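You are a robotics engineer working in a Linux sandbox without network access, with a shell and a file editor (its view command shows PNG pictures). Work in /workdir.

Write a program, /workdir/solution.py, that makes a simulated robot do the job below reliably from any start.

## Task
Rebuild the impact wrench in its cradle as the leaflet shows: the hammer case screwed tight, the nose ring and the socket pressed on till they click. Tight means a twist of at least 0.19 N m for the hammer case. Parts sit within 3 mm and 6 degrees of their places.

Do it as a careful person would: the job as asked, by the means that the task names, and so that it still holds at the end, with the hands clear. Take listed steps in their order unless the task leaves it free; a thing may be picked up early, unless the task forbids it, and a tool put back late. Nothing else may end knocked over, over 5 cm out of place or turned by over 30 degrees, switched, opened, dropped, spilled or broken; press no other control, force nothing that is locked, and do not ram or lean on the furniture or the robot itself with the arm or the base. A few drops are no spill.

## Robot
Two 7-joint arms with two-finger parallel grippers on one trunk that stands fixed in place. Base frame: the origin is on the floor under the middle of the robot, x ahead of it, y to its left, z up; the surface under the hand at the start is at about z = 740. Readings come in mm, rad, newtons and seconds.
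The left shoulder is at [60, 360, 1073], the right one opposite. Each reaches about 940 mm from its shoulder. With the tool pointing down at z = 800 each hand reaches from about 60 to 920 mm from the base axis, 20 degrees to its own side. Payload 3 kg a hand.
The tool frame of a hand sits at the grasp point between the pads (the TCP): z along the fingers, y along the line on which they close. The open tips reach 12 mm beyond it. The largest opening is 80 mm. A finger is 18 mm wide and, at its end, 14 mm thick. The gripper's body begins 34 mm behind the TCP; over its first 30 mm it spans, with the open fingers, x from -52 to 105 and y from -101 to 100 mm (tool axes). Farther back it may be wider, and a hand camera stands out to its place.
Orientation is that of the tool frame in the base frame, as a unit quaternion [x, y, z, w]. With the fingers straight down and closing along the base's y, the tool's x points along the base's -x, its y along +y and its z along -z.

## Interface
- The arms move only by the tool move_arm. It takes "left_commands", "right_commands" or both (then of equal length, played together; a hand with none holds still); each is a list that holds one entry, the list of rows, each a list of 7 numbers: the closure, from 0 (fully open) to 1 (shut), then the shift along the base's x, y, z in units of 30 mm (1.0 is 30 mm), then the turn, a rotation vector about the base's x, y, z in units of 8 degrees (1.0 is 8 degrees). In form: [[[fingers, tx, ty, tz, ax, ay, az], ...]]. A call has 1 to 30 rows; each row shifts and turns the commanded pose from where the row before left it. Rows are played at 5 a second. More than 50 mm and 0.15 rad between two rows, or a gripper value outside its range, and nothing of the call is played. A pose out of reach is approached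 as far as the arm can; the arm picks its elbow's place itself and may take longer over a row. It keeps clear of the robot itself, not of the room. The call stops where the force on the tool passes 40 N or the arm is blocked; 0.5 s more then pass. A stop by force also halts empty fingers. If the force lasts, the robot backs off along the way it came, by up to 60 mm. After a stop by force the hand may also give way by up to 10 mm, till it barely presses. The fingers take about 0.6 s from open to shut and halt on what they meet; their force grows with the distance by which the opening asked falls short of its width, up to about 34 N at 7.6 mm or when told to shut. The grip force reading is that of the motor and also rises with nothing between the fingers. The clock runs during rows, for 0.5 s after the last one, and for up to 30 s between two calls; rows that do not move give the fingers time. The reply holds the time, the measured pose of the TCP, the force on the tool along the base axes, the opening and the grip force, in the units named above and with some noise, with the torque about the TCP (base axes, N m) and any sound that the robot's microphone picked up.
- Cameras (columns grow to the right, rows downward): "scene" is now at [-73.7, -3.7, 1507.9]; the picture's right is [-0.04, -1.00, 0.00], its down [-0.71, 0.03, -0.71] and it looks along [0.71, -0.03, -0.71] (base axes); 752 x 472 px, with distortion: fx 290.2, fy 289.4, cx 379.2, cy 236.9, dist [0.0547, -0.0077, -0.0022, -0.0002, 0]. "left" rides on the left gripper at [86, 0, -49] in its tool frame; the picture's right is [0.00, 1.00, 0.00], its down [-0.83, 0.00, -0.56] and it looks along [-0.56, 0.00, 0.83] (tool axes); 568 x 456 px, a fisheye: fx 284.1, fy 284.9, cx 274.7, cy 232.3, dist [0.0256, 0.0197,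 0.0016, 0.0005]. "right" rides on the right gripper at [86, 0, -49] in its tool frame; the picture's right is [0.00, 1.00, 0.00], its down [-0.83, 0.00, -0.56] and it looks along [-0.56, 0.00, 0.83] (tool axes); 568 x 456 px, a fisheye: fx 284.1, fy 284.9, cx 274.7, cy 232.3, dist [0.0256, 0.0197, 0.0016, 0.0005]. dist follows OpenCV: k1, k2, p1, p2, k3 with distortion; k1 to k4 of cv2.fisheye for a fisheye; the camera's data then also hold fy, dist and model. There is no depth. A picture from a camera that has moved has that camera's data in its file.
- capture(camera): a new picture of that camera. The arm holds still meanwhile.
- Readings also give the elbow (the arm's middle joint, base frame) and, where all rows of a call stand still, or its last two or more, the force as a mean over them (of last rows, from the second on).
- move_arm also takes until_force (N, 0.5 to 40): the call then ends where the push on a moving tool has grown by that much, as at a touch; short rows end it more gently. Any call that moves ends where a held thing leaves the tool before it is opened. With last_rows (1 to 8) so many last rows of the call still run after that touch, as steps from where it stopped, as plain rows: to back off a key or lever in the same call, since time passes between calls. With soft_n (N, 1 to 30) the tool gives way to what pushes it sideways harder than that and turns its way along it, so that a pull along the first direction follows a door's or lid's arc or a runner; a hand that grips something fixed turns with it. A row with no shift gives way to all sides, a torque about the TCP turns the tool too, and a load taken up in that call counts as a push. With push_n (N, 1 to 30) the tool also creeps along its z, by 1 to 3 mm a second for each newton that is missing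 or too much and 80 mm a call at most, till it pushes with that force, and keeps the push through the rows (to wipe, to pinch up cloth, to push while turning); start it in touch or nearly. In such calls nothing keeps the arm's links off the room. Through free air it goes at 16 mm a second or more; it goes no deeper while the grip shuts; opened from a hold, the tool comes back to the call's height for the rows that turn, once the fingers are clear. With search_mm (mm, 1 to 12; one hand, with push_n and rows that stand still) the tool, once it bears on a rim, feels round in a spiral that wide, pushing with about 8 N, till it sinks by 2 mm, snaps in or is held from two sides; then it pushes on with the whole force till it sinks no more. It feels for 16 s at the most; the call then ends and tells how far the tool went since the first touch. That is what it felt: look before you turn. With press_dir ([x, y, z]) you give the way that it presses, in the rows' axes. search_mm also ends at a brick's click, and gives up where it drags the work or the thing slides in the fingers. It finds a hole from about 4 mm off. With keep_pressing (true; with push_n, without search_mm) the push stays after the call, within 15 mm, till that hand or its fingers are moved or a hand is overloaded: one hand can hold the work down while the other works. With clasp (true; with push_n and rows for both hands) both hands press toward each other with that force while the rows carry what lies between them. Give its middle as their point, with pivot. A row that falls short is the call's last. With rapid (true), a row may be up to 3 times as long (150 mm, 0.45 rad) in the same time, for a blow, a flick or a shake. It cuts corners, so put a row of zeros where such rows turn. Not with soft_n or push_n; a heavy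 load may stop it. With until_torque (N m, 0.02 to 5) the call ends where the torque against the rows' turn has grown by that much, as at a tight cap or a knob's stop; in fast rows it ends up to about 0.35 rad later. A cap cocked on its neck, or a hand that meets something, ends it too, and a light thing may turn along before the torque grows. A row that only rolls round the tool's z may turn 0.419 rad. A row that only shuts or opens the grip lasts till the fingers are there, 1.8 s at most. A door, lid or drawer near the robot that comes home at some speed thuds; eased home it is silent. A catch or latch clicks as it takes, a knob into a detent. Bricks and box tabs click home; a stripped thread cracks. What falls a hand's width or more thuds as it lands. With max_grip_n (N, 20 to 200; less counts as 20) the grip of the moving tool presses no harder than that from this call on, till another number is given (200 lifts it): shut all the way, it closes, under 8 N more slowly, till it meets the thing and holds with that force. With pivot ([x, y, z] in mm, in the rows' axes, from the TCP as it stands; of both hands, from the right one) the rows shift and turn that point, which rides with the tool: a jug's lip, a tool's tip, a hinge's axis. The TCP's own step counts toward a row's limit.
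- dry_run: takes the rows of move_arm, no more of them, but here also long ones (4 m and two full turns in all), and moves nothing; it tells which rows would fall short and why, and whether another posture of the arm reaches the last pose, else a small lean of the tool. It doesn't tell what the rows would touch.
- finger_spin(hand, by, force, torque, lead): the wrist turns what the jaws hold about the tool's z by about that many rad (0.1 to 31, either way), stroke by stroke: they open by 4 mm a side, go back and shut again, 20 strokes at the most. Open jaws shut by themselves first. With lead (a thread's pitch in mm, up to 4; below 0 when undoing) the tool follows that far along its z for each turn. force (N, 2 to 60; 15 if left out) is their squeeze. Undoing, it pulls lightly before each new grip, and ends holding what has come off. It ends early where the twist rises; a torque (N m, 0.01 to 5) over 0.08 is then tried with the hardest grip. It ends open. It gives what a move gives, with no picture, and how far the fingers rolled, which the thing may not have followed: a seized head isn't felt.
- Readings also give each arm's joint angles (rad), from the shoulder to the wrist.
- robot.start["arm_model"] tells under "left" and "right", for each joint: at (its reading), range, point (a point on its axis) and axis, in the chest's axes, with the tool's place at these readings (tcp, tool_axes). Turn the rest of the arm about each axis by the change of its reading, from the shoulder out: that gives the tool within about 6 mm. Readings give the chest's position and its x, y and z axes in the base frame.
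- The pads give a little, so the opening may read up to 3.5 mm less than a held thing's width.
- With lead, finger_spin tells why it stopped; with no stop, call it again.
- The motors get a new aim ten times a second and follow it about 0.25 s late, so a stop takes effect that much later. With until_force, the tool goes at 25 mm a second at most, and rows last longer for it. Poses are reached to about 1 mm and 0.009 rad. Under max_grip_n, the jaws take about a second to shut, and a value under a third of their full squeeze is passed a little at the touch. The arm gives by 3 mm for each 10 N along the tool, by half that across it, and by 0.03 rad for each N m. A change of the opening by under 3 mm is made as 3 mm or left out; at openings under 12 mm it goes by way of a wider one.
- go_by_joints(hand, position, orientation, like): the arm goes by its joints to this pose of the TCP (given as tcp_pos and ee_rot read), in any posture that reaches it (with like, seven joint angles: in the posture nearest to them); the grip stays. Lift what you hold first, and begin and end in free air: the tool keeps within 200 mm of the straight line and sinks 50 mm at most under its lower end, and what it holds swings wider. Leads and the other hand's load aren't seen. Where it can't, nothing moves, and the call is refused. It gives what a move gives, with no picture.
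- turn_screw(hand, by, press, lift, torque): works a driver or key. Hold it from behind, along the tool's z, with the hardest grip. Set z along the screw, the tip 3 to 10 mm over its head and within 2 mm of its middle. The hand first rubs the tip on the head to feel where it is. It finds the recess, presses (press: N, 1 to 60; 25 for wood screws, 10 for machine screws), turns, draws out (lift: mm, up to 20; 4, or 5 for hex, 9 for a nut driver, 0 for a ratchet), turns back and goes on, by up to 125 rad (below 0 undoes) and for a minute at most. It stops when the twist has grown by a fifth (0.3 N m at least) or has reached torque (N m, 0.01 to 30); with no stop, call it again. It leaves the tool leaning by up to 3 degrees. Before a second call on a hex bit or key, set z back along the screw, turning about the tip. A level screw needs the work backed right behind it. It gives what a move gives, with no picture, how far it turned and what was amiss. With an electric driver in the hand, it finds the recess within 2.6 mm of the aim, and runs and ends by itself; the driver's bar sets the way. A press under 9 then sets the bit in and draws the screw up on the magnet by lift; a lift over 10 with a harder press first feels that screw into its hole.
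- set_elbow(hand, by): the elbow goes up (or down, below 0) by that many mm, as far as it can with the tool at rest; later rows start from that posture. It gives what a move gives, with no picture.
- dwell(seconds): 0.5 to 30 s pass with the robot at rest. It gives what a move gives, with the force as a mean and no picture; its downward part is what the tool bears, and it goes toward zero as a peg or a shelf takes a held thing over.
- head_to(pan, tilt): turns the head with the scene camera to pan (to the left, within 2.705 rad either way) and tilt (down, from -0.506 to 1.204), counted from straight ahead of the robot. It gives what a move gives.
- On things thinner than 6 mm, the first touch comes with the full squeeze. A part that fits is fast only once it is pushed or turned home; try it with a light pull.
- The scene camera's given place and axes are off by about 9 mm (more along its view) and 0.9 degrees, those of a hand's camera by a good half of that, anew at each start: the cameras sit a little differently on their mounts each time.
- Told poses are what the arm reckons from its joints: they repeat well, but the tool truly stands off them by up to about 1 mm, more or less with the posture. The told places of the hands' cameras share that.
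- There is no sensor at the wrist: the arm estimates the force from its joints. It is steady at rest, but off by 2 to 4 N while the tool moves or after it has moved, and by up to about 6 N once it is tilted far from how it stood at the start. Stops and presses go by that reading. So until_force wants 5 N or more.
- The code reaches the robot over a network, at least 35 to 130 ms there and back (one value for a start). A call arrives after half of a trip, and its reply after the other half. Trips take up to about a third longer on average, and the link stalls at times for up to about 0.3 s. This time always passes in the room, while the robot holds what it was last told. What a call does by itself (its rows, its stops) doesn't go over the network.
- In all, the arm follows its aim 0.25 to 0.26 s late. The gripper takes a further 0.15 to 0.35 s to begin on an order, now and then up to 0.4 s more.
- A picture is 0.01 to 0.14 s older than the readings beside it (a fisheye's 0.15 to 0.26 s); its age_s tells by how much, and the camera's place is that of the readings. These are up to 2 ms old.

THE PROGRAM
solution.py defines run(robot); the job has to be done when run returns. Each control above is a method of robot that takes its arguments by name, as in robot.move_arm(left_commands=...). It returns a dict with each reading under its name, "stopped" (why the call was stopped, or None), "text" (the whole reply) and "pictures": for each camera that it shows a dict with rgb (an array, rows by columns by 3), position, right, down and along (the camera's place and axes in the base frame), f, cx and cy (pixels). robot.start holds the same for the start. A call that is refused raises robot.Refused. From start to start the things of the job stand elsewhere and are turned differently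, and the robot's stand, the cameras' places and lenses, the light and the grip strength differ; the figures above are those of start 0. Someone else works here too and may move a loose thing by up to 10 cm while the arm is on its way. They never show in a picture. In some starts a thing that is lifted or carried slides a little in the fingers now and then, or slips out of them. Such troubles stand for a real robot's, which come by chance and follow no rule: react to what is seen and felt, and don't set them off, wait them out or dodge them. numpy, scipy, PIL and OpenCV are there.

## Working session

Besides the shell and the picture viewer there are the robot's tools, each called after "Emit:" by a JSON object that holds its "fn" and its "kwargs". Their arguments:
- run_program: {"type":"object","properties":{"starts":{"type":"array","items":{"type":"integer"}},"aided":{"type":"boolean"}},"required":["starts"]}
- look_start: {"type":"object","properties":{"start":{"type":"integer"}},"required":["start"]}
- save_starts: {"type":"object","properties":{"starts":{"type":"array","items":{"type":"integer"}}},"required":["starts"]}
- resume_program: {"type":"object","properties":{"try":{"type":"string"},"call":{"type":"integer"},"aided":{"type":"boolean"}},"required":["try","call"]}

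Start 0 reads:
clock: 0.0
left_tcp_pos: [589.9, 260.4, 1066.7]
left_ee_rot: [-0.001, 1.0, 0.0, 0.0]
left_contact_force: [0.0, 0.0, 0.0]
left_moment: [0.0, 0.0, 0.0]
left_gripper_width: 79.9
left_grip_force: 0.0
left_joint angles: [0.143, -0.019, 0.044, 2.103, 0.0, 1.058, 0.187]
left_elbow: [134.9, 345.9, 1391.3]
right_tcp_pos: [636.2, -244.8, 1081.0]
right_ee_rot: [-0.001, 1.0, 0.0, 0.0]
right_contact_force: [0.0, 0.0, 0.0]
right_moment: [0.0, 0.0, 0.0]
right_gripper_width: 79.9
right_grip_force: 0.1
right_joint angles: [0.113, 0.112, 0.087, 1.902, -0.01, 1.129, 0.204]
right_elbow: [175.0, -340.0, 1378.0]
chest position: [-0.1, 0.2, 1073.0]
chest axes: [[1.0, 0.0004, 0.0], [-0.0004, 1.0, 0.0], [0.0, 0.0, 1.0]]
head pan, tilt: [-0.04, 0.785]
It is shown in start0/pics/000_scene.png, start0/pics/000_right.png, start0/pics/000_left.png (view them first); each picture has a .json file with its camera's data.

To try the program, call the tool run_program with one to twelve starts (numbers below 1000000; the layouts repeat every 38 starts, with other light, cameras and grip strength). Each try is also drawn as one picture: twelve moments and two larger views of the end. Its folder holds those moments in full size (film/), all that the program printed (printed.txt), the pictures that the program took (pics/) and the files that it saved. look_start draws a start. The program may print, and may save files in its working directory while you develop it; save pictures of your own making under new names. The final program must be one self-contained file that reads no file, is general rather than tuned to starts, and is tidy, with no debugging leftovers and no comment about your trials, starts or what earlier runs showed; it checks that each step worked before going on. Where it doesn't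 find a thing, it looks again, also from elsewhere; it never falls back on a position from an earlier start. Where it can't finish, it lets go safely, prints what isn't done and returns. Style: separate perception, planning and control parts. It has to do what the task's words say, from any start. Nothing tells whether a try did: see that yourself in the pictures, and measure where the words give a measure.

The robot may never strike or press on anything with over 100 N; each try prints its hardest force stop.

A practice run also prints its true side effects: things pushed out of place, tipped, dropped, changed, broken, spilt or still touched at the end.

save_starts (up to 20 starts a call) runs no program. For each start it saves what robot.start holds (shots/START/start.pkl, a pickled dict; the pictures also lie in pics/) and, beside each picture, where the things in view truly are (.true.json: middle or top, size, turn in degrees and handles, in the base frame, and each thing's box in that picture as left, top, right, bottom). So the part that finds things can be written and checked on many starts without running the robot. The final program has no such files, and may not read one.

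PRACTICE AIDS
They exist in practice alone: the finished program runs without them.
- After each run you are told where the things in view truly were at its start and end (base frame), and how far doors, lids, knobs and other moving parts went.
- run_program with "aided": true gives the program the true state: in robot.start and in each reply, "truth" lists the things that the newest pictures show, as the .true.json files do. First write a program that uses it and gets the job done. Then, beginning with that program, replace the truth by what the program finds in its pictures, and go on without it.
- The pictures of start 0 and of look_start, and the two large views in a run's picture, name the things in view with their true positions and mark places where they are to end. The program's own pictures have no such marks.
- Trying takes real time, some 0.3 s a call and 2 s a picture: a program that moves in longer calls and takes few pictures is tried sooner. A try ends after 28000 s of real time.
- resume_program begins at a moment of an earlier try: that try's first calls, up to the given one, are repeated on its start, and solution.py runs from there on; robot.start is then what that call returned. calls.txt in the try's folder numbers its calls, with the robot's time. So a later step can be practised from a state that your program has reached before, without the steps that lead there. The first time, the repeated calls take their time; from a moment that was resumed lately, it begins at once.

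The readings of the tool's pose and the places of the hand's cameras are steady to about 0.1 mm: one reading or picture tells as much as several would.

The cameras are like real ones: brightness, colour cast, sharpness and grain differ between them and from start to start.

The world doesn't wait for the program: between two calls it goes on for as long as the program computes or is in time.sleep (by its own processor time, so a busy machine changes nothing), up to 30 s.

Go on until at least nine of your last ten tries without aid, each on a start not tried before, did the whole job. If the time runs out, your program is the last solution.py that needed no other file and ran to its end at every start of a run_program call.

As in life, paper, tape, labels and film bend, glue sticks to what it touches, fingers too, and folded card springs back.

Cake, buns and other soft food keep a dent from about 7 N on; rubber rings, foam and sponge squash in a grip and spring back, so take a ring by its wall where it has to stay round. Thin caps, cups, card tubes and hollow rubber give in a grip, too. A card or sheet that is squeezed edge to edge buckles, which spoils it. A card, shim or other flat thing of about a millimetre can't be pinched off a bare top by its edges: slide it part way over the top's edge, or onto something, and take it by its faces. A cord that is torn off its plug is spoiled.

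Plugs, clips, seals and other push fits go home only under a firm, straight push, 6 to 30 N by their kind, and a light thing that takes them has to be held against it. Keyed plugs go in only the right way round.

```bash
cd /workdir; ls -laR . | head -50; cat start0/pics/*.json; nproc; free -g; python3 -c "import cv2, numpy, scipy; print(cv2.__version__, numpy.__version__, scipy.__version__)"; python3 --version
```

```text
.:
total 16
drwxr-xr-x  4 agent agent 4096 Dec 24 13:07 .
drwxr-xr-x 22 root  root  4096 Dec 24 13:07 ..
drwxr-xr-x  2 agent agent 4096 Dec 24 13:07 pics
drwxr-xr-x  3 agent agent 4096 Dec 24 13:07 start0

./pics:
total 8
drwxr-xr-x 2 agent agent 4096 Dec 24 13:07 .
drwxr-xr-x 4 agent agent 4096 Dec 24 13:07 ..

./start0:
total 12
drwxr-xr-x 3 agent agent 4096 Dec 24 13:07 .
drwxr-xr-x 4 agent agent 4096 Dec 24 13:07 ..
drwxr-xr-x 2 agent agent 4096 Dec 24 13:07 pics

./start0/pics:
total 1224
drwxr-xr-x 2 agent agent   4096 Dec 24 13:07 .
drwxr-xr-x 3 agent agent   4096 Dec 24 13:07 ..
-rw-r--r-- 1 agent agent    267 Jan  1  1970 000_left.json
-rw-r--r-- 1 agent agent 375005 Jan  1  1970 000_left.png
-rw-r--r-- 1 agent agent    269 Jan  1  1970 000_right.json
-rw-r--r-- 1 agent agent 329017 Jan  1  1970 000_right.png
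-rw-r--r-- 1 agent agent    275 Jan  1  1970 000_scene.json
-rw-r--r-- 1 agent agent 521753 Jan  1  1970 000_scene.png
{"position": [504.1, 261.0, 1115.6], "right": [-0.0012, 1.0, 0.0009], "down": [0.8265, 0.0005, 0.563], "along": [0.5629, 0.0015, -0.8265], "f": 284.1, "cx": 274.7, "cy": 232.3, "fy": 284.9, "dist": [0.0256, 0.0197, 0.0016, 0.0005], "model": "fisheye", "age_s": 0.247}{"position": [549.6, -244.4, 1131.0], "right": [-0.0007, 1.0, 0.0001], "down": [0.8263, 0.0005, 0.5633], "along": [0.5633, 0.0004, -0.8263], "f": 284.1, "cx": 274.7, "cy": 232.3, "fy": 284.9, "dist": [0.0256, 0.0197, 0.0016, 0.0005], "model": "fisheye", "age_s": 0.237}{"position": [-73.7, -3.7, 1507.9], "right": [-0.0395, -0.9992, 0.0], "down": [-0.7071, 0.0279, -0.7066], "along": [0.706, -0.0279, -0.7076], "f": 290.2, "cx": 379.2, "cy": 236.9, "fy": 289.4, "dist": [0.0547, -0.0077, -0.0022, -0.0002, 0], "model": "radial", "age_s": 0.036}2
               total        used        free      shared  buff/cache   available
Mem:               3           0           3           0           0           3
Swap:              0           0           0
4.12.0 2.3.5 1.16.1
Python 3.13.15
```

View /workdir/start0/pics/000_scene.png

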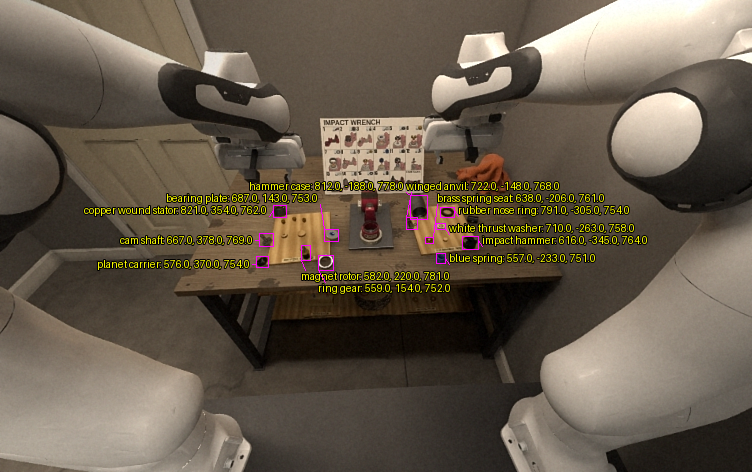

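View /workdir/start0/pics/000_right.png

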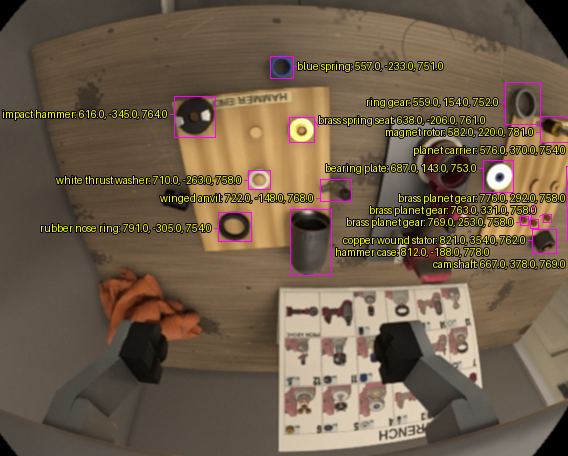

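View /workdir/start0/pics/000_left.png

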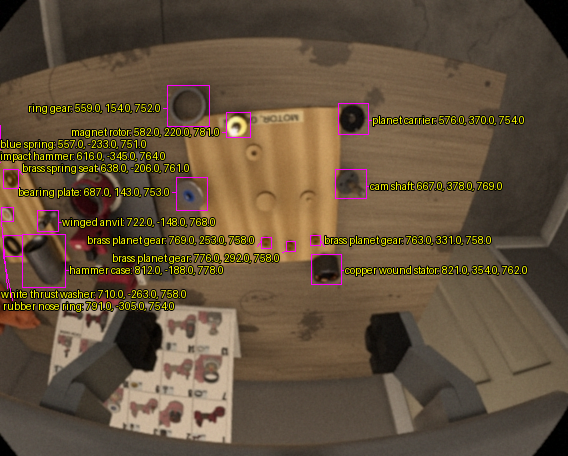

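Emit:
{"fn": "save_starts", "kwargs": {"starts": [0,1,2,3,4,5,6,7,8,9,10,11,12,13,14,15,16,17,18,19]}}

```text
shots/0: start.pkl, pics/000_scene.true.json, pics/000_right.true.json, pics/000_left.true.json
shots/1: start.pkl, pics/000_scene.true.json, pics/000_right.true.json, pics/000_left.true.json
shots/2: start.pkl, pics/000_scene.true.json, pics/000_right.true.json, pics/000_left.true.json
shots/3: start.pkl, pics/000_scene.true.json, pics/000_right.true.json, pics/000_left.true.json
shots/4: start.pkl, pics/000_scene.true.json, pics/000_right.true.json, pics/000_left.true.json
shots/5: start.pkl, pics/000_scene.true.json, pics/000_right.true.json, pics/000_left.true.json
shots/6: start.pkl, pics/000_scene.true.json, pics/000_right.true.json, pics/000_left.true.json
shots/7: start.pkl, pics/000_scene.true.json, pics/000_right.true.json, pics/000_left.true.json
shots/8: start.pkl, pics/000_scene.true.json, pics/000_right.true.json, pics/000_left.true.json
shots/9: start.pkl, pics/000_scene.true.json, pics/000_right.true.json, pics/000_left.true.json
shots/10: start.pkl, pics/000_scene.true.json, pics/000_right.true.json, pics/000_left.true.json
shots/11: start.pkl, pics/000_scene.true.json, pics/000_right.true.json, pics/000_left.true.json
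shots/12: start.pkl, pics/000_scene.true.json, pics/000_right.true.json, pics/000_left.true.json
shots/13: start.pkl, pics/000_scene.true.json, pics/000_right.true.json, pics/000_left.true.json
shots/14: start.pkl, pics/000_scene.true.json, pics/000_right.true.json, pics/000_left.true.json
shots/15: start.pkl, pics/000_scene.true.json, pics/000_right.true.json, pics/000_left.true.json
shots/16: start.pkl, pics/000_scene.true.json, pics/000_right.true.json, pics/000_left.true.json
shots/17: start.pkl, pics/000_scene.true.json, pics/000_right.true.json, pics/000_left.true.json
shots/18: start.pkl, pics/000_scene.true.json, pics/000_right.true.json, pics/000_left.true.json
shots/19: start.pkl, pics/000_scene.true.json, pics/000_right.true.json, pics/000_left.true.json
```

Emit:
{"fn": "look_start", "kwargs": {"start": 1}}

```text
clock: 0.0
left_tcp_pos: [499.8, 200.6, 1062.3]
left_ee_rot: [0.0, 1.0, 0.0, 0.0]
left_contact_force: [0.0, 0.0, 0.0]
left_moment: [0.0, 0.0, 0.0]
left_gripper_width: 80.0
left_grip_force: 0.2
left_joint angles: [0.225, -0.23, 0.117, 2.349, 0.031, 1.021, 0.323]
left_elbow: [65.0, 349.0, 1399.0]
right_tcp_pos: [522.0, -260.5, 1126.5]
right_ee_rot: [0.0, 1.0, 0.0, 0.0]
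right_contact_force: [0.0, 0.0, 0.0]
right_moment: [0.0, 0.0, 0.0]
right_gripper_width: 80.0
right_grip_force: 0.1
right_joint angles: [0.101, -0.265, 0.101, 2.217, 0.028, 1.189, 0.188]
right_elbow: [56.0, -352.1, 1399.0]
chest position: [-0.0, 0.1, 1073.1]
chest axes: [[1.0, 0.0, 0.0], [0.0, 1.0, 0.0], [0.0, 0.0, 1.0]]
head pan, tilt: [-0.021, 0.775]
pictures: runs/002_start1/pics/000_scene.png, runs/002_start1/pics/000_right.png, runs/002_start1/pics/000_left.png
```

```bash
cd /workdir; ls -R shots/0 runs; cat shots/0/pics/000_scene.true.json; echo; cat shots/0/pics/000_right.true.json; echo; python3 -c "
import pickle
s=pickle.load(open('shots/0/start.pkl','rb'))
for k,v in s.items():
    if k=='pictures':
        for c,p in v.items(): print(c,{a:(b.shape if hasattr(b,'shape') else b) for a,b in p.items()})
    else: print(k,repr(v))
"
```

```text
runs:
002_start1

runs/002_start1:
pics

runs/002_start1/pics:
000_left.json
000_left.png
000_right.json
000_right.png
000_scene.json
000_scene.png

shots/0:
pics
start.pkl

shots/0/pics:
000_left.json
000_left.png
000_left.true.json
000_right.json
000_right.png
000_right.true.json
000_scene.json
000_scene.png
000_scene.true.json
{"time_s": 0.0, "things": [{"name": "copper wound stator", "centre": [821.0, 354.0, 762.0], "size": [46.0, 46.0, 32.0], "yaw": -67.0, "tilt": 21, "foot_top_z": [737.0, 788.0], "box": [273, 205, 286, 217]}, {"name": "magnet rotor", "centre": [582.0, 220.0, 781.0], "size": [25.0, 25.0, 64.0], "yaw": -165.0, "tilt": 0, "foot_top_z": [749.0, 812.0], "box": [301, 245, 310, 260]}, {"name": "bearing plate", "centre": [687.0, 143.0, 753.0], "size": [49.0, 49.0, 12.0], "yaw": -18.0, "tilt": 19, "foot_top_z": [737.0, 769.0], "box": [324, 229, 338, 241]}, {"name": "planet carrier", "centre": [576.0, 370.0,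 754.0], "size": [38.0, 38.0, 19.0], "yaw": -94.0, "tilt": 15, "foot_top_z": [739.0, 769.0], "box": [256, 256, 268, 267]}, {"name": "brass planet gear", "centre": [763.0, 331.0, 758.0], "size": [14.0, 14.0, 9.0], "yaw": -86.0, "tilt": 0, "foot_top_z": [754.0, 763.0]}, {"name": "brass planet gear", "centre": [776.0, 292.0, 758.0], "size": [14.0, 14.0, 9.0], "yaw": -86.0, "tilt": 0, "foot_top_z": [754.0, 763.0]}, {"name": "brass planet gear", "centre": [769.0, 253.0, 758.0], "size": [14.0, 14.0, 9.0], "yaw": -86.0, "tilt": 0, "foot_top_z": [754.0, 763.0]}, {"name": "ring gear", "centre": [559.0, 154.0, 752.0], "size": [49.0, 49.0, 14.0], "yaw": 128.0, "tilt": 13, "foot_top_z": [737.0, 766.0], "box": [318, 255, 333, 270]}, {"name": "cam shaft", "centre": [667.0, 378.0, 769.0], "size": [37.0, 37.0, 50.0], "yaw": -175.0, "tilt": 18, "foot_top_z": [740.0, 799.0], "box": [259, 233, 273, 246]}, {"name": "brass spring seat", "centre": [638.0, -206.0, 761.0], "size": [32.0, 32.0, 8.0], "yaw": -85.0, "tilt": 0, "foot_top_z": [757.0, 765.0], "box": [425, 237, 433, 243]}, {"name": "blue spring", "centre": [557.0, -233.0, 751.0], "size": [28.0, 28.0, 22.0], "yaw": -10.0, "tilt": 0, "foot_top_z": [740.0, 762.0], "box": [436, 253, 445, 263]}, {"name": "impact hammer", "centre": [616.0, -345.0, 764.0], "size": [47.0, 47.0, 29.0], "yaw": -82.0, "tilt": 0, "foot_top_z": [749.0, 778.0], "box": [462, 236, 478, 249]}, {"name": "winged anvil", "centre": [722.0, -148.0, 768.0], "size": [21.0, 42.0, 43.0], "yaw": -171.0, "tilt": 21, "foot_top_z": [740.0, 796.0], "box": [406, 217, 417, 229]}, {"name": "white thrust washer", "centre": [710.0, -263.0, 758.0], "size": [30.0, 30.0, 3.0], "yaw": -85.0, "tilt": 0, "foot_top_z": [757.0, 760.0], "box": [436, 223, 445, 229]}, {"name": "hammer case", "centre":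 [812.0, -188.0, 778.0], "size": [60.0, 60.0, 94.0], "yaw": 1.0, "tilt": 91, "foot_top_z": [748.0, 809.0], "box": [410, 195, 427, 219]}, {"name": "rubber nose ring", "centre": [791.0, -305.0, 754.0], "size": [50.0, 50.0, 11.0], "yaw": -85.0, "tilt": 0, "foot_top_z": [749.0, 760.0], "box": [440, 207, 454, 217]}]}
{"time_s": 0.0, "things": [{"name": "copper wound stator", "centre": [821.0, 354.0, 762.0], "size": [46.0, 46.0, 32.0], "yaw": -67.0, "tilt": 21, "foot_top_z": [737.0, 788.0], "box": [532, 229, 556, 253]}, {"name": "magnet rotor", "centre": [582.0, 220.0, 781.0], "size": [25.0, 25.0, 64.0], "yaw": -165.0, "tilt": 0, "foot_top_z": [749.0, 812.0], "box": [540, 116, 575, 142]}, {"name": "bearing plate", "centre": [687.0, 143.0, 753.0], "size": [49.0, 49.0, 12.0], "yaw": -18.0, "tilt": 19, "foot_top_z": [737.0, 769.0], "box": [483, 160, 513, 192]}, {"name": "planet carrier", "centre": [576.0, 370.0, 754.0], "size": [38.0, 38.0, 19.0], "yaw": -94.0, "tilt": 15, "foot_top_z": [739.0, 769.0], "box": [579, 120, 599, 148]}, {"name": "brass planet gear", "centre": [763.0, 331.0, 758.0], "size": [14.0, 14.0, 9.0], "yaw": -86.0, "tilt": 0, "foot_top_z": [754.0, 763.0], "box": [543, 214, 551, 222]}, {"name": "brass planet gear", "centre": [776.0, 292.0, 758.0], "size": [14.0, 14.0, 9.0], "yaw": -86.0, "tilt": 0, "foot_top_z": [754.0, 763.0], "box": [530, 219, 538, 228]}, {"name": "brass planet gear", "centre": [769.0, 253.0, 758.0], "size": [14.0, 14.0, 9.0], "yaw": -86.0, "tilt": 0, "foot_top_z": [754.0, 763.0], "box": [520, 216, 528, 225]}, {"name": "ring gear", "centre": [559.0, 154.0, 752.0], "size": [49.0, 49.0, 14.0], "yaw": 128.0, "tilt": 13, "foot_top_z": [737.0, 766.0], "box": [505, 82, 540, 124]}, {"name": "cam shaft", "centre": [667.0, 378.0, 769.0], "size": [37.0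, 37.0, 50.0], "yaw": -175.0, "tilt": 18, "foot_top_z": [740.0, 799.0], "box": [566, 166, 593, 189]}, {"name": "brass spring seat", "centre": [638.0, -206.0, 761.0], "size": [32.0, 32.0, 8.0], "yaw": -85.0, "tilt": 0, "foot_top_z": [757.0, 765.0], "box": [289, 117, 314, 142]}, {"name": "blue spring", "centre": [557.0, -233.0, 751.0], "size": [28.0, 28.0, 22.0], "yaw": -10.0, "tilt": 0, "foot_top_z": [740.0, 762.0], "box": [270, 56, 293, 78]}, {"name": "impact hammer", "centre": [616.0, -345.0, 764.0], "size": [47.0, 47.0, 29.0], "yaw": -82.0, "tilt": 0, "foot_top_z": [749.0, 778.0], "box": [174, 96, 215, 137]}, {"name": "winged anvil", "centre": [722.0, -148.0, 768.0], "size": [21.0, 42.0, 43.0], "yaw": -171.0, "tilt": 21, "foot_top_z": [740.0, 796.0], "box": [320, 179, 351, 201]}, {"name": "white thrust washer", "centre": [710.0, -263.0, 758.0], "size": [30.0, 30.0, 3.0], "yaw": -85.0, "tilt": 0, "foot_top_z": [757.0, 760.0], "box": [248, 170, 270, 189]}, {"name": "hammer case", "centre": [812.0, -188.0, 778.0], "size": [60.0, 60.0, 94.0], "yaw": 1.0, "tilt": 91, "foot_top_z": [748.0, 809.0], "box": [290, 209, 331, 275]}, {"name": "rubber nose ring", "centre": [791.0, -305.0, 754.0], "size": [50.0, 50.0, 11.0], "yaw": -85.0, "tilt": 0, "foot_top_z": [749.0, 760.0], "box": [218, 212, 251, 241]}]}
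stopped None
text 'clock: 0.0\nleft_tcp_pos: [589.9, 260.4, 1066.7]\nleft_ee_rot: [-0.001, 1.0, 0.0, 0.0]\nleft_contact_force: [0.0, 0.0, 0.0]\nleft_moment: [0.0, 0.0, 0.0]\nleft_gripper_width: 79.9\nleft_grip_force: 0.0\nleft_joint angles: [0.143, -0.019, 0.044, 2.103, 0.0, 1.058, 0.187]\nleft_elbow: [134.9, 345.9, 1391.3]\nright_tcp_pos: [636.2, -244.8, 1081.0]\nright_ee_rot: [-0.001, 1.0, 0.0, 0.0]\nright_contact_force: [0.0, 0.0, 0.0]\nright_moment: [0.0, 0.0, 0.0]\nright_gripper_width: 79.9\nright_grip_force: 0.1\nright_joint angles: [0.113, 0.112, 0.087, 1.902, -0.01, 1.129, 0.204]\nright_elbow: [175.0, -340.0, 1378.0]\nchest position: [-0.1, 0.2, 1073.0]\nchest axes: [[1.0, 0.0004, 0.0], [-0.0004, 1.0, 0.0], [0.0, 0.0, 1.0]]\nhead pan, tilt: [-0.04, 0.785]'
clock 0.0
left_tcp_pos [589.9, 260.4, 1066.7]
left_ee_rot [-0.001, 1.0, 0.0, 0.0]
left_contact_force [0.0, 0.0, 0.0]
left_moment [0.0, 0.0, 0.0]
left_gripper_width 79.9
left_grip_force 0.0
left_joint angles [0.143, -0.019, 0.044, 2.103, 0.0, 1.058, 0.187]
left_elbow [134.9, 345.9, 1391.3]
right_tcp_pos [636.2, -244.8, 1081.0]
right_ee_rot [-0.001, 1.0, 0.0, 0.0]
right_contact_force [0.0, 0.0, 0.0]
right_moment [0.0, 0.0, 0.0]
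right_gripper_width 79.9
right_grip_force 0.1
right_joint angles [0.113, 0.112, 0.087, 1.902, -0.01, 1.129, 0.204]
right_elbow [175.0, -340.0, 1378.0]
chest position [-0.1, 0.2, 1073.0]
chest axes [[1.0, 0.0004, 0.0], [-0.0004, 1.0, 0.0], [0.0, 0.0, 1.0]]
head pan, tilt [-0.04, 0.785]
scene {'position': (3,), 'right': (3,), 'down': (3,), 'along': (3,), 'f': 290.2, 'cx': 379.2, 'cy': 236.9, 'fy': 289.4, 'dist': (5,), 'model': 'radial', 'age_s': 0.036, 'rgb': (472, 752, 3)}
right {'position': (3,), 'right': (3,), 'down': (3,), 'along': (3,), 'f': 284.1, 'cx': 274.7, 'cy': 232.3, 'fy': 284.9, 'dist': (4,), 'model': 'fisheye', 'age_s': 0.237, 'rgb': (456, 568, 3)}
left {'position': (3,), 'right': (3,), 'down': (3,), 'along': (3,), 'f': 284.1, 'cx': 274.7, 'cy': 232.3, 'fy': 284.9, 'dist': (4,), 'model': 'fisheye', 'age_s': 0.247, 'rgb': (456, 568, 3)}
arm_model {'left': {'at': [0.14312, -0.0192, 0.04276, 2.1033, 0.00052, 1.05784, 0.1864], 'range': [[-2.86234, 2.86234], [-1.72788, 1.72788], [-2.86234, 2.86234], [0.10472, 3.03687], [-2.86234, 2.86234], [-0.57596, 3.12414], [-3.64774, 2.07694]], 'point': [[60.0, 360.0, 0.0], [60.0, 360.0, 0.0], [54.0, 360.9, 315.9], [135.1, 345.6, 317.5], [503.7, 276.4, 200.8], [503.7, 276.4, 200.8], [590.1, 260.2, 93.8]], 'axis': [[0.0, 0.0, -1.0], [0.1426, 0.9898, 0.0], [0.0189, -0.0027, -0.9998], [0.1848, 0.9828, 0.0008], [-0.8562, 0.1606, 0.4911], [0.1846, 0.9828, 0.0004], [0.0003, -0.0004, 1.0]], 'slides': [False, False, False, False, False, False, False], 'tcp': [590.1, 260.3, -6.2], 'tool_axes': [[-1.0, -0.0007, 0.0003], [-0.0007, 1.0, 0.0004], [-0.0003, 0.0004, -1.0]]}, 'right': {'at': [0.1138, 0.11153, 0.08674, 1.90189, -0.01117, 1.12836, 0.20403], 'range': [[-2.86234, 2.86234], [-1.72788, 1.72788], [-2.86234, 2.86234], [0.10472, 3.03687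], [-2.86234, 2.86234], [-0.57596, 3.12414], [-3.64774, 2.07694]], 'point': [[60.0, -360.0, 0.0], [60.0, -360.0, 0.0], [95.0, -356.0, 314.0], [175.3, -339.6, 304.9], [549.9, -262.8, 215.1], [549.9, -262.8, 215.1], [636.1, -245.0, 108.1]], 'axis': [[0.0, 0.0, 1.0], [-0.1135, 0.9935, 0.0], [0.1106, 0.0126, 0.9938], [-0.1986, 0.98, 0.0096], [0.885, 0.1835, -0.428], [-0.2033, 0.9791, -0.0004], [0.0003, -0.0003, -1.0]], 'slides': [False, False, False, False, False, False, False], 'tcp': [636.1, -245.0, 8.1], 'tool_axes': [[-1.0, -0.0006, -0.0003], [-0.0006, 1.0, -0.0003], [0.0003, -0.0003, -1.0]]}}
```

View /workdir/runs/002_start1/pics/000_scene.png

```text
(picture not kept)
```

Emit:
{"fn": "save_starts", "kwargs": {"starts": [20,21,22,23,24,25,26,27,28,29,30,31,32,33,34,35,36,37,38,39]}}

```text
shots/20: start.pkl, pics/000_scene.true.json, pics/000_right.true.json, pics/000_left.true.json
shots/21: start.pkl, pics/000_scene.true.json, pics/000_right.true.json, pics/000_left.true.json
shots/22: start.pkl, pics/000_scene.true.json, pics/000_right.true.json, pics/000_left.true.json
shots/23: start.pkl, pics/000_scene.true.json, pics/000_right.true.json, pics/000_left.true.json
shots/24: start.pkl, pics/000_scene.true.json, pics/000_right.true.json, pics/000_left.true.json
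shots/25: start.pkl, pics/000_scene.true.json, pics/000_right.true.json, pics/000_left.true.json
shots/26: start.pkl, pics/000_scene.true.json, pics/000_right.true.json, pics/000_left.true.json
shots/27: start.pkl, pics/000_scene.true.json, pics/000_right.true.json, pics/000_left.true.json
shots/28: start.pkl, pics/000_scene.true.json, pics/000_right.true.json, pics/000_left.true.json
shots/29: start.pkl, pics/000_scene.true.json, pics/000_right.true.json, pics/000_left.true.json
shots/30: start.pkl, pics/000_scene.true.json, pics/000_right.true.json, pics/000_left.true.json
shots/31: start.pkl, pics/000_scene.true.json, pics/000_right.true.json, pics/000_left.true.json
shots/32: start.pkl, pics/000_scene.true.json, pics/000_right.true.json, pics/000_left.true.json
shots/33: start.pkl, pics/000_scene.true.json, pics/000_right.true.json, pics/000_left.true.json
shots/34: start.pkl, pics/000_scene.true.json, pics/000_right.true.json, pics/000_left.true.json
shots/35: start.pkl, pics/000_scene.true.json, pics/000_right.true.json, pics/000_left.true.json
shots/36: start.pkl, pics/000_scene.true.json, pics/000_right.true.json, pics/000_left.true.json
shots/37: start.pkl, pics/000_scene.true.json, pics/000_right.true.json, pics/000_left.true.json
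shots/38: start.pkl, pics/000_scene.true.json, pics/000_right.true.json, pics/000_left.true.json
shots/39: start.pkl, pics/000_scene.true.json, pics/000_right.true.json, pics/000_left.true.json
```

```bash
cd /workdir; mkdir -p dev; cat > dev/tab.py <<'E'
import json,glob,collections
D=collections.defaultdict(list)
for s in range(40):
    seen={}
    for c in ['scene','left','right']:
        try: t=json.load(open(f'shots/{s}/pics/000_{c}.true.json'))
        except: continue
        for th in t['things']:
            seen[(th['name'],tuple(th['centre']))]=th
    for k,th in seen.items(): D[th['name']].append((s,th))
for n,l in D.items():
    print(n,l[0][1]['size'],len(l), [k for k in l[0][1].keys()])
    if 'planet gear' in n: continue
    print('  '+' | '.join(f"{s}:{int(t['centre'][0])},{int(t['centre'][1])},{int(t['centre'][2])} t{t['tilt']}" for s,t in l))
E
python3 dev/tab.py
```

```text
copper wound stator [46.0, 46.0, 32.0] 40 ['name', 'centre', 'size', 'yaw', 'tilt', 'foot_top_z', 'box']
  0:821,354,762 t21 | 1:614,355,765 t1 | 2:572,325,762 t21 | 3:615,281,762 t18 | 4:589,349,765 t1 | 5:793,158,764 t26 | 6:588,326,765 t0 | 7:575,361,762 t19 | 8:553,320,760 t13 | 9:593,254,765 t0 | 10:669,358,765 t1 | 11:846,338,760 t13 | 12:797,327,756 t0 | 13:831,272,761 t16 | 14:588,173,765 t1 | 15:567,376,760 t13 | 16:556,182,761 t14 | 17:687,227,765 t0 | 18:660,132,765 t0 | 19:627,299,765 t0 | 20:566,269,762 t21 | 21:755,144,765 t1 | 22:582,208,765 t1 | 23:838,196,762 t18 | 24:836,377,761 t15 | 25:556,293,756 t0 | 26:572,161,761 t17 | 27:584,288,765 t1 | 28:734,246,765 t0 | 29:595,314,765 t0 | 30:560,231,761 t16 | 31:675,149,762 t19 | 32:604,288,765 t0 | 33:631,354,765 t0 | 34:775,140,765 t0 | 35:795,153,762 t20 | 36:836,257,761 t15 | 37:647,188,765 t0 | 38:821,354,762 t21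 | 39:614,355,765 t1
magnet rotor [25.0, 25.0, 64.0] 40 ['name', 'centre', 'size', 'yaw', 'tilt', 'foot_top_z', 'box']
  0:582,220,781 t0 | 1:672,159,781 t0 | 2:874,234,752 t90 | 3:617,133,781 t0 | 4:841,195,772 t0 | 5:614,306,781 t0 | 6:761,202,781 t0 | 7:626,112,752 t90 | 8:745,425,753 t90 | 9:602,171,781 t0 | 10:593,277,781 t0 | 11:646,169,781 t0 | 12:590,224,781 t0 | 13:838,141,772 t0 | 14:644,409,752 t90 | 15:608,179,781 t0 | 16:838,216,772 t0 | 17:589,313,781 t0 | 18:761,320,752 t90 | 19:652,186,781 t0 | 20:765,184,781 t0 | 21:762,265,762 t90 | 22:875,220,752 t90 | 23:748,305,781 t0 | 24:766,170,781 t0 | 25:620,337,772 t0 | 26:881,292,753 t90 | 27:528,396,752 t90 | 28:556,351,772 t0 | 29:558,150,772 t0 | 30:749,234,762 t90 | 31:669,224,781 t0 | 32:540,235,752 t90 | 33:870,264,752 t90 | 34:617,130,762 t90 | 35:768,354,761 t90 | 36:863,139,753 t90 | 37:569,45,772 t0 | 38:582,220,781 t0 | 39:672,159,781 t0
bearing plate [49.0, 49.0, 12.0] 40 ['name', 'centre', 'size', 'yaw', 'tilt', 'foot_top_z', 'box']
  0:687,143,753 t19 | 1:782,142,753 t19 | 2:680,237,755 t0 | 3:705,98,755 t0 | 4:713,223,755 t0 | 5:718,151,752 t17 | 6:580,143,751 t14 | 7:606,217,755 t0 | 8:627,148,752 t15 | 9:748,94,755 t0 | 10:699,167,755 t0 | 11:601,338,755 t0 | 12:701,60,755 t0 | 13:624,66,755 t1 | 14:766,163,755 t1 | 15:571,283,751 t15 | 16:625,90,751 t12 | 17:728,141,752 t17 | 18:658,56,755 t24 | 19:704,138,754 t21 | 20:840,180,751 t14 | 21:845,300,752 t15 | 22:644,78,755 t0 | 23:670,146,751 t15 | 24:566,254,752 t17 | 25:635,138,755 t0 | 26:656,381,752 t16 | 27:627,206,755 t0 | 28:601,215,755 t1 | 29:676,229,755 t0 | 30:601,113,755 t0 | 31:564,278,746 t0 | 32:645,213,755 t0 | 33:709,142,751 t13 | 34:840,337,746 t0 | 35:664,308,755 t0 | 36:721,248,755 t1 | 37:565,154,752 t16 | 38:687,143,753 t19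 | 39:782,142,753 t19
planet carrier [38.0, 38.0, 19.0] 40 ['name', 'centre', 'size', 'yaw', 'tilt', 'foot_top_z', 'box']
  0:576,370,754 t15 | 1:838,285,755 t18 | 2:692,286,763 t17 | 3:703,50,754 t18 | 4:711,147,754 t18 | 5:633,384,754 t15 | 6:632,221,758 t0 | 7:674,205,758 t0 | 8:820,365,758 t1 | 9:680,286,754 t16 | 10:624,186,758 t0 | 11:565,178,755 t20 | 12:598,60,758 t0 | 13:695,256,758 t0 | 14:560,325,754 t16 | 15:666,300,758 t0 | 16:692,340,749 t0 | 17:723,370,756 t23 | 18:562,45,754 t18 | 19:580,154,758 t0 | 20:618,194,758 t0 | 21:704,366,754 t16 | 22:825,282,755 t22 | 23:630,201,758 t0 | 24:618,154,757 t27 | 25:600,99,756 t24 | 26:568,371,755 t21 | 27:763,241,758 t0 | 28:705,347,762 t14 | 29:561,224,756 t24 | 30:592,339,754 t15 | 31:683,296,758 t0 | 32:832,309,756 t25 | 33:605,168,758 t0 | 34:695,262,766 t0 | 35:704,388,754 t15 | 36:587,50,755 t21 | 37:724,56,757 t29 | 38:576,370,754 t15 | 39:838,285,755 t18
brass planet gear [14.0, 14.0, 9.0] 120 ['name', 'centre', 'size', 'yaw', 'tilt', 'foot_top_z', 'box']
ring gear [49.0, 49.0, 14.0] 40 ['name', 'centre', 'size', 'yaw', 'tilt', 'foot_top_z', 'box']
  0:559,154,752 t13 | 1:612,193,756 t0 | 2:793,148,752 t15 | 3:770,113,756 t0 | 4:600,198,756 t0 | 5:580,197,754 t18 | 6:827,221,752 t14 | 7:841,255,752 t15 | 8:699,209,756 t0 | 9:835,100,753 t16 | 10:832,360,752 t14 | 11:762,150,753 t16 | 12:841,74,753 t17 | 13:728,43,752 t13 | 14:843,191,752 t13 | 15:723,162,756 t1 | 16:706,276,756 t0 | 17:621,174,756 t0 | 18:831,111,753 t16 | 19:778,186,756 t0 | 20:572,386,751 t12 | 21:667,197,756 t0 | 22:838,88,753 t16 | 23:556,346,752 t13 | 24:698,156,754 t21 | 25:666,233,756 t0 | 26:840,361,752 t13 | 27:837,261,752 t14 | 28:842,297,752 t13 | 29:772,194,756 t0 | 30:787,114,756 t0 | 31:843,381,752 t13 | 32:677,391,751 t12 | 33:821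,182,756 t1 | 34:832,223,752 t15 | 35:776,387,752 t14 | 36:576,206,756 t1 | 37:828,92,755 t21 | 38:559,154,752 t13 | 39:612,194,756 t0
cam shaft [37.0, 37.0, 50.0] 40 ['name', 'centre', 'size', 'yaw', 'tilt', 'foot_top_z', 'box']
  0:667,378,769 t18 | 1:726,357,774 t1 | 2:580,210,774 t2 | 3:729,267,774 t0 | 4:676,287,774 t0 | 5:851,315,769 t16 | 6:822,378,769 t16 | 7:786,165,774 t0 | 8:647,327,774 t0 | 9:646,80,774 t0 | 10:554,355,769 t16 | 11:709,391,769 t16 | 12:676,113,774 t0 | 13:706,116,774 t0 | 14:738,197,774 t0 | 15:694,388,765 t0 | 16:640,157,774 t0 | 17:687,162,774 t0 | 18:663,291,769 t15 | 19:695,278,778 t16 | 20:696,382,771 t29 | 21:565,359,765 t0 | 22:718,199,778 t14 | 23:750,206,774 t0 | 24:840,301,770 t21 | 25:667,106,774 t1 | 26:842,187,770 t19 | 27:831,380,770 t22 | 28:623,260,774 t0 | 29:645,388,765 t0 | 30:660,142,774 t0 | 31:585,152,765 t0 | 32:579,147,771 t27 | 33:720,297,774 t0 | 34:651,326,769 t15 | 35:694,240,774 t0 | 36:716,122,778 t13 | 37:563,112,771 t30 | 38:668,378,769 t18 | 39:725,358,774 t1
brass spring seat [32.0, 32.0, 8.0] 40 ['name', 'centre', 'size', 'yaw', 'tilt', 'foot_top_z', 'box']
  0:638,-206,761 t0 | 1:624,-197,761 t0 | 2:618,-203,761 t0 | 3:642,-300,761 t0 | 4:655,-179,761 t0 | 5:625,-195,761 t0 | 6:630,-200,761 t0 | 7:630,-200,761 t0 | 8:630,-200,761 t0 | 9:630,-300,761 t0 | 10:630,-200,761 t0 | 11:658,-189,761 t0 | 12:630,-300,761 t0 | 13:630,-300,761 t0 | 14:630,-200,761 t0 | 15:621,-190,761 t0 | 16:630,-250,761 t0 | 17:630,-200,761 t0 | 18:630,-300,761 t0 | 19:630,-200,761 t0 | 20:629,-186,761 t0 | 21:630,-200,761 t0 | 22:630,-300,761 t0 | 23:630,-200,761 t0 | 24:630,-200,761 t0 | 25:630,-250,761 t0 | 26:630,-200,761 t0 | 27:681,-132,761 t0 | 28:630,-150,761 t0 | 29:630,-200,761 t0 | 30:630,-250,761 t0 | 31:636,-188,761 t0 |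 32:630,-200,761 t0 | 33:630,-200,761 t0 | 34:636,-252,761 t0 | 35:630,-200,761 t0 | 36:630,-300,761 t0 | 37:630,-300,761 t0 | 38:638,-207,761 t0 | 39:624,-196,761 t0
blue spring [28.0, 28.0, 22.0] 40 ['name', 'centre', 'size', 'yaw', 'tilt', 'foot_top_z', 'box']
  0:557,-233,751 t0 | 1:577,-169,760 t1 | 2:844,-245,751 t0 | 3:844,-420,756 t26 | 4:573,-159,754 t90 | 5:543,-212,754 t90 | 6:565,-142,751 t0 | 7:760,-148,755 t25 | 8:555,-198,751 t0 | 9:768,-348,760 t0 | 10:671,-147,755 t23 | 11:834,-384,756 t25 | 12:729,-314,760 t0 | 13:844,-304,751 t0 | 14:579,-182,760 t1 | 15:775,-243,760 t0 | 16:566,-241,756 t30 | 17:741,-144,755 t20 | 18:835,-369,756 t30 | 19:593,-137,751 t0 | 20:753,-170,760 t0 | 21:578,-190,760 t2 | 22:840,-360,751 t0 | 23:555,-181,751 t0 | 24:699,-169,760 t1 | 25:625,-191,751 t0 | 26:741,-143,751 t0 | 27:616,-97,755 t21 | 28:687,-99,755 t25 | 29:799,-145,755 t21 | 30:744,-192,751 t0 | 31:832,-381,751 t0 | 32:651,-141,751 t0 | 33:592,-253,760 t0 | 34:593,-333,760 t1 | 35:561,-281,755 t22 | 36:684,-307,760 t0 | 37:695,-316,760 t0 | 38:557,-233,751 t0 | 39:577,-169,760 t1
impact hammer [47.0, 47.0, 29.0] 40 ['name', 'centre', 'size', 'yaw', 'tilt', 'foot_top_z', 'box']
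  0:616,-345,764 t0 | 1:598,-356,764 t0 | 2:617,-312,764 t0 | 3:580,-485,760 t13 | 4:632,-309,764 t0 | 5:544,-406,755 t0 | 6:559,-324,760 t15 | 7:527,-333,755 t0 | 8:617,-429,755 t0 | 9:578,-439,764 t0 | 10:636,-343,764 t0 | 11:585,-362,760 t15 | 12:525,-435,755 t0 | 13:567,-440,762 t20 | 14:580,-421,755 t0 | 15:596,-371,761 t17 | 16:599,-391,764 t0 | 17:553,-349,759 t12 | 18:553,-520,755 t0 | 19:604,-378,762 t20 | 20:641,-453,755 t0 | 21:544,-351,755 t0 | 22:608,-440,764 t0 | 23:639,-350,764 t0 | 24:650,-433,755 t0 | 25:615,-386,764 t0 | 26:597,-341,764 t0 | 27:598,-290,760 t16 | 28:576,-330,760 t14 | 29:618,-319,764 t0 | 30:660,-496,755 t0 | 31:593,-344,764 t0 | 32:563,-320,761 t17 | 33:599,-346,764 t0 | 34:584,-432,760 t14 | 35:608,-433,755 t0 | 36:604,-440,764 t0 | 37:568,-484,759 t13 | 38:616,-345,764 t0 | 39:598,-356,764 t0
winged anvil [21.0, 42.0, 43.0] 40 ['name', 'centre', 'size', 'yaw', 'tilt', 'foot_top_z', 'box']
  0:722,-148,768 t21 | 1:532,-273,749 t94 | 2:676,-125,749 t94 | 3:556,-362,761 t0 | 4:722,-178,770 t0 | 5:653,-128,749 t94 | 6:663,-138,766 t14 | 7:693,-150,768 t22 | 8:844,-349,761 t0 | 9:694,-260,771 t1 | 10:727,-201,770 t0 | 11:610,-147,770 t0 | 12:556,-243,761 t0 | 13:560,-353,767 t17 | 14:843,-174,761 t0 | 15:716,-120,749 t94 | 16:541,-320,749 t94 | 17:748,-230,770 t0 | 18:579,-316,770 t0 | 19:764,-237,770 t0 | 20:844,-321,761 t0 | 21:735,-192,770 t0 | 22:647,-240,761 t0 | 23:847,-180,766 t14 | 24:586,-126,749 t94 | 25:704,-225,770 t0 | 26:697,-200,770 t0 | 27:590,-147,749 t94 | 28:697,-150,770 t0 | 29:546,-191,749 t94 | 30:842,-421,761 t0 | 31:703,-191,770 t0 | 32:762,-219,770 t0 | 33:789,-199,770 t0 | 34:688,-173,749 t94 | 35:556,-142,761 t0 | 36:596,-241,761 t0 | 37:693,-239,766 t18 | 38:722,-148,768 t21 | 39:532,-273,749 t94
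white thrust washer [30.0, 30.0, 3.0] 40 ['name', 'centre', 'size', 'yaw', 'tilt', 'foot_top_z', 'box']
  0:710,-263,758 t0 | 1:689,-261,758 t0 | 2:689,-261,758 t0 | 3:707,-364,758 t0 | 4:723,-240,758 t0 | 5:693,-256,758 t0 | 6:697,-262,758 t0 | 7:697,-262,758 t0 | 8:697,-262,758 t0 | 9:697,-362,758 t0 | 10:697,-262,758 t0 | 11:715,-260,758 t0 | 12:697,-362,758 t0 | 13:697,-362,758 t0 | 14:697,-262,758 t0 | 15:687,-253,758 t0 | 16:697,-312,758 t0 | 17:697,-262,758 t0 | 18:697,-362,758 t0 | 19:697,-262,758 t0 | 20:695,-249,758 t0 | 21:697,-262,758 t0 | 22:697,-362,758 t0 | 23:697,-262,758 t0 | 24:697,-262,758 t0 | 25:697,-312,758 t0 | 26:697,-262,758 t0 | 27:736,-205,758 t0 | 28:697,-212,758 t0 | 29:697,-262,758 t0 | 30:697,-312,758 t0 | 31:700,-253,758 t0 | 32:697,-262,758 t0 | 33:697,-262,758 t0 | 34:706,-310,758 t0 | 35:697,-262,758 t0 | 36:697,-362,758 t0 | 37:697,-362,758 t0 | 38:710,-263,758 t0 | 39:689,-261,758 t0
hammer case [60.0, 60.0, 94.0] 40 ['name', 'centre', 'size', 'yaw', 'tilt', 'foot_top_z', 'box']
  0:812,-188,778 t91 | 1:795,-179,778 t91 | 2:773,-125,769 t91 | 3:771,-248,776 t82 | 4:825,-172,778 t91 | 5:786,-170,778 t91 | 6:833,-220,777 t80 | 7:893,-118,769 t91 | 8:788,-251,778 t91 | 9:749,-235,774 t102 | 10:814,-186,778 t91 | 11:827,-180,778 t91 | 12:893,-232,769 t91 | 13:759,-292,778 t91 | 14:768,-202,778 t91 | 15:837,-177,774 t104 | 16:785,-221,778 t91 | 17:913,-209,769 t91 | 18:794,-277,778 t91 | 19:788,-109,769 t91 | 20:837,-220,776 t82 | 21:911,-201,769 t91 | 22:799,-290,778 t91 | 23:755,-173,778 t91 | 24:886,-148,769 t91 | 25:861,-188,769 t91 | 26:895,-158,769 t91 | 27:822,-141,778 t91 | 28:806,-128,778 t91 | 29:775,-215,796 t0 | 30:877,-173,769 t91 | 31:779,-168,778 t91 | 32:839,-205,776 t82 | 33:705,-105,769 t91 | 34:792,-226,778 t91 | 35:795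,-193,778 t91 | 36:830,-214,769 t91 | 37:807,-273,778 t91 | 38:812,-188,778 t91 | 39:795,-179,778 t91
rubber nose ring [50.0, 50.0, 11.0] 40 ['name', 'centre', 'size', 'yaw', 'tilt', 'foot_top_z', 'box']
  0:791,-305,754 t0 | 1:765,-312,754 t0 | 2:769,-305,754 t0 | 3:783,-414,754 t0 | 4:802,-286,754 t0 | 5:772,-302,754 t0 | 6:775,-310,754 t0 | 7:775,-310,754 t0 | 8:569,-288,753 t19 | 9:775,-410,754 t0 | 10:775,-310,754 t0 | 11:555,-294,745 t0 | 12:775,-410,754 t0 | 13:799,-402,754 t0 | 14:806,-315,754 t0 | 15:590,-291,754 t0 | 16:757,-337,754 t0 | 17:775,-310,754 t0 | 18:550,-390,745 t0 | 19:775,-310,754 t0 | 20:772,-298,754 t0 | 21:775,-310,754 t0 | 22:775,-410,754 t0 | 23:775,-310,754 t0 | 24:772,-287,754 t0 | 25:775,-360,754 t0 | 26:794,-290,754 t0 | 27:806,-254,754 t0 | 28:807,-248,754 t0 | 29:775,-310,754 t0 | 30:775,-360,754 t0 | 31:785,-296,754 t0 | 32:793,-310,754 t0 | 33:775,-290,754 t0 | 34:787,-353,754 t0 | 35:761,-292,754 t0 | 36:775,-410,754 t0 | 37:562,-386,751 t15 | 38:791,-305,754 t0 | 39:765,-312,754 t0
```

```bash
cd /workdir; python3 -c "
import cv2
im=cv2.imread('shots/0/pics/000_scene.png')
c=im[100:300,230:530]
cv2.imwrite('pics/a.png',cv2.resize(c,None,fx=4,fy=4,interpolation=cv2.INTER_CUBIC))
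"
cat > solution.py <<'E'
import numpy as np, cv2, pickle
from scipy.spatial.transform import Rotation as Rot

def rows_to(p0,R0,p1,R1,g,step=45.,rstep=0.14):
    d=np.array(p1)-p0; rv=(R1*R0.inv()).as_rotvec()
    n=max(1,int(np.ceil(max(np.linalg.norm(d)/step,np.linalg.norm(rv)/rstep))))
    return [[g,*(d/n/30),*(rv/n/np.radians(8))] for _ in range(n)]

def run(robot):
    st=robot.start
    def go(h,p,R,g=0):
        nonlocal st
        rows=rows_to(np.array(st[h+'_tcp_pos']),Rot.from_quat(st[h+'_ee_rot']),p,R,g)
        st=robot.move_arm(**{h+'_commands':[[list(map(float,r)) for r in rows]]})
        print(st['text'], list(st['pictures'].keys()))
    D=Rot.from_quat([0,1,0,0])
    def R(pitch=0,yaw=0): return Rot.from_euler('z',yaw,degrees=True)*Rot.from_euler('y',pitch,degrees=True)*D
    go('left',[600,350,1050],D)
    go('right',[800,-60,1000],R(-20))
    r=robot.capture(camera='right'); print(r['text'])
    go('right',[880,-80,930],R(-30))
    go('right',[880,0,930],R(-30))
    go('right',[880,80,930],R(-30))
    go('right',[700,0,950],R(0))
    go('right',[640,0,900],R(0))
    go('right',[640,0,900],R(20))
E
```

```text
(no output)
```

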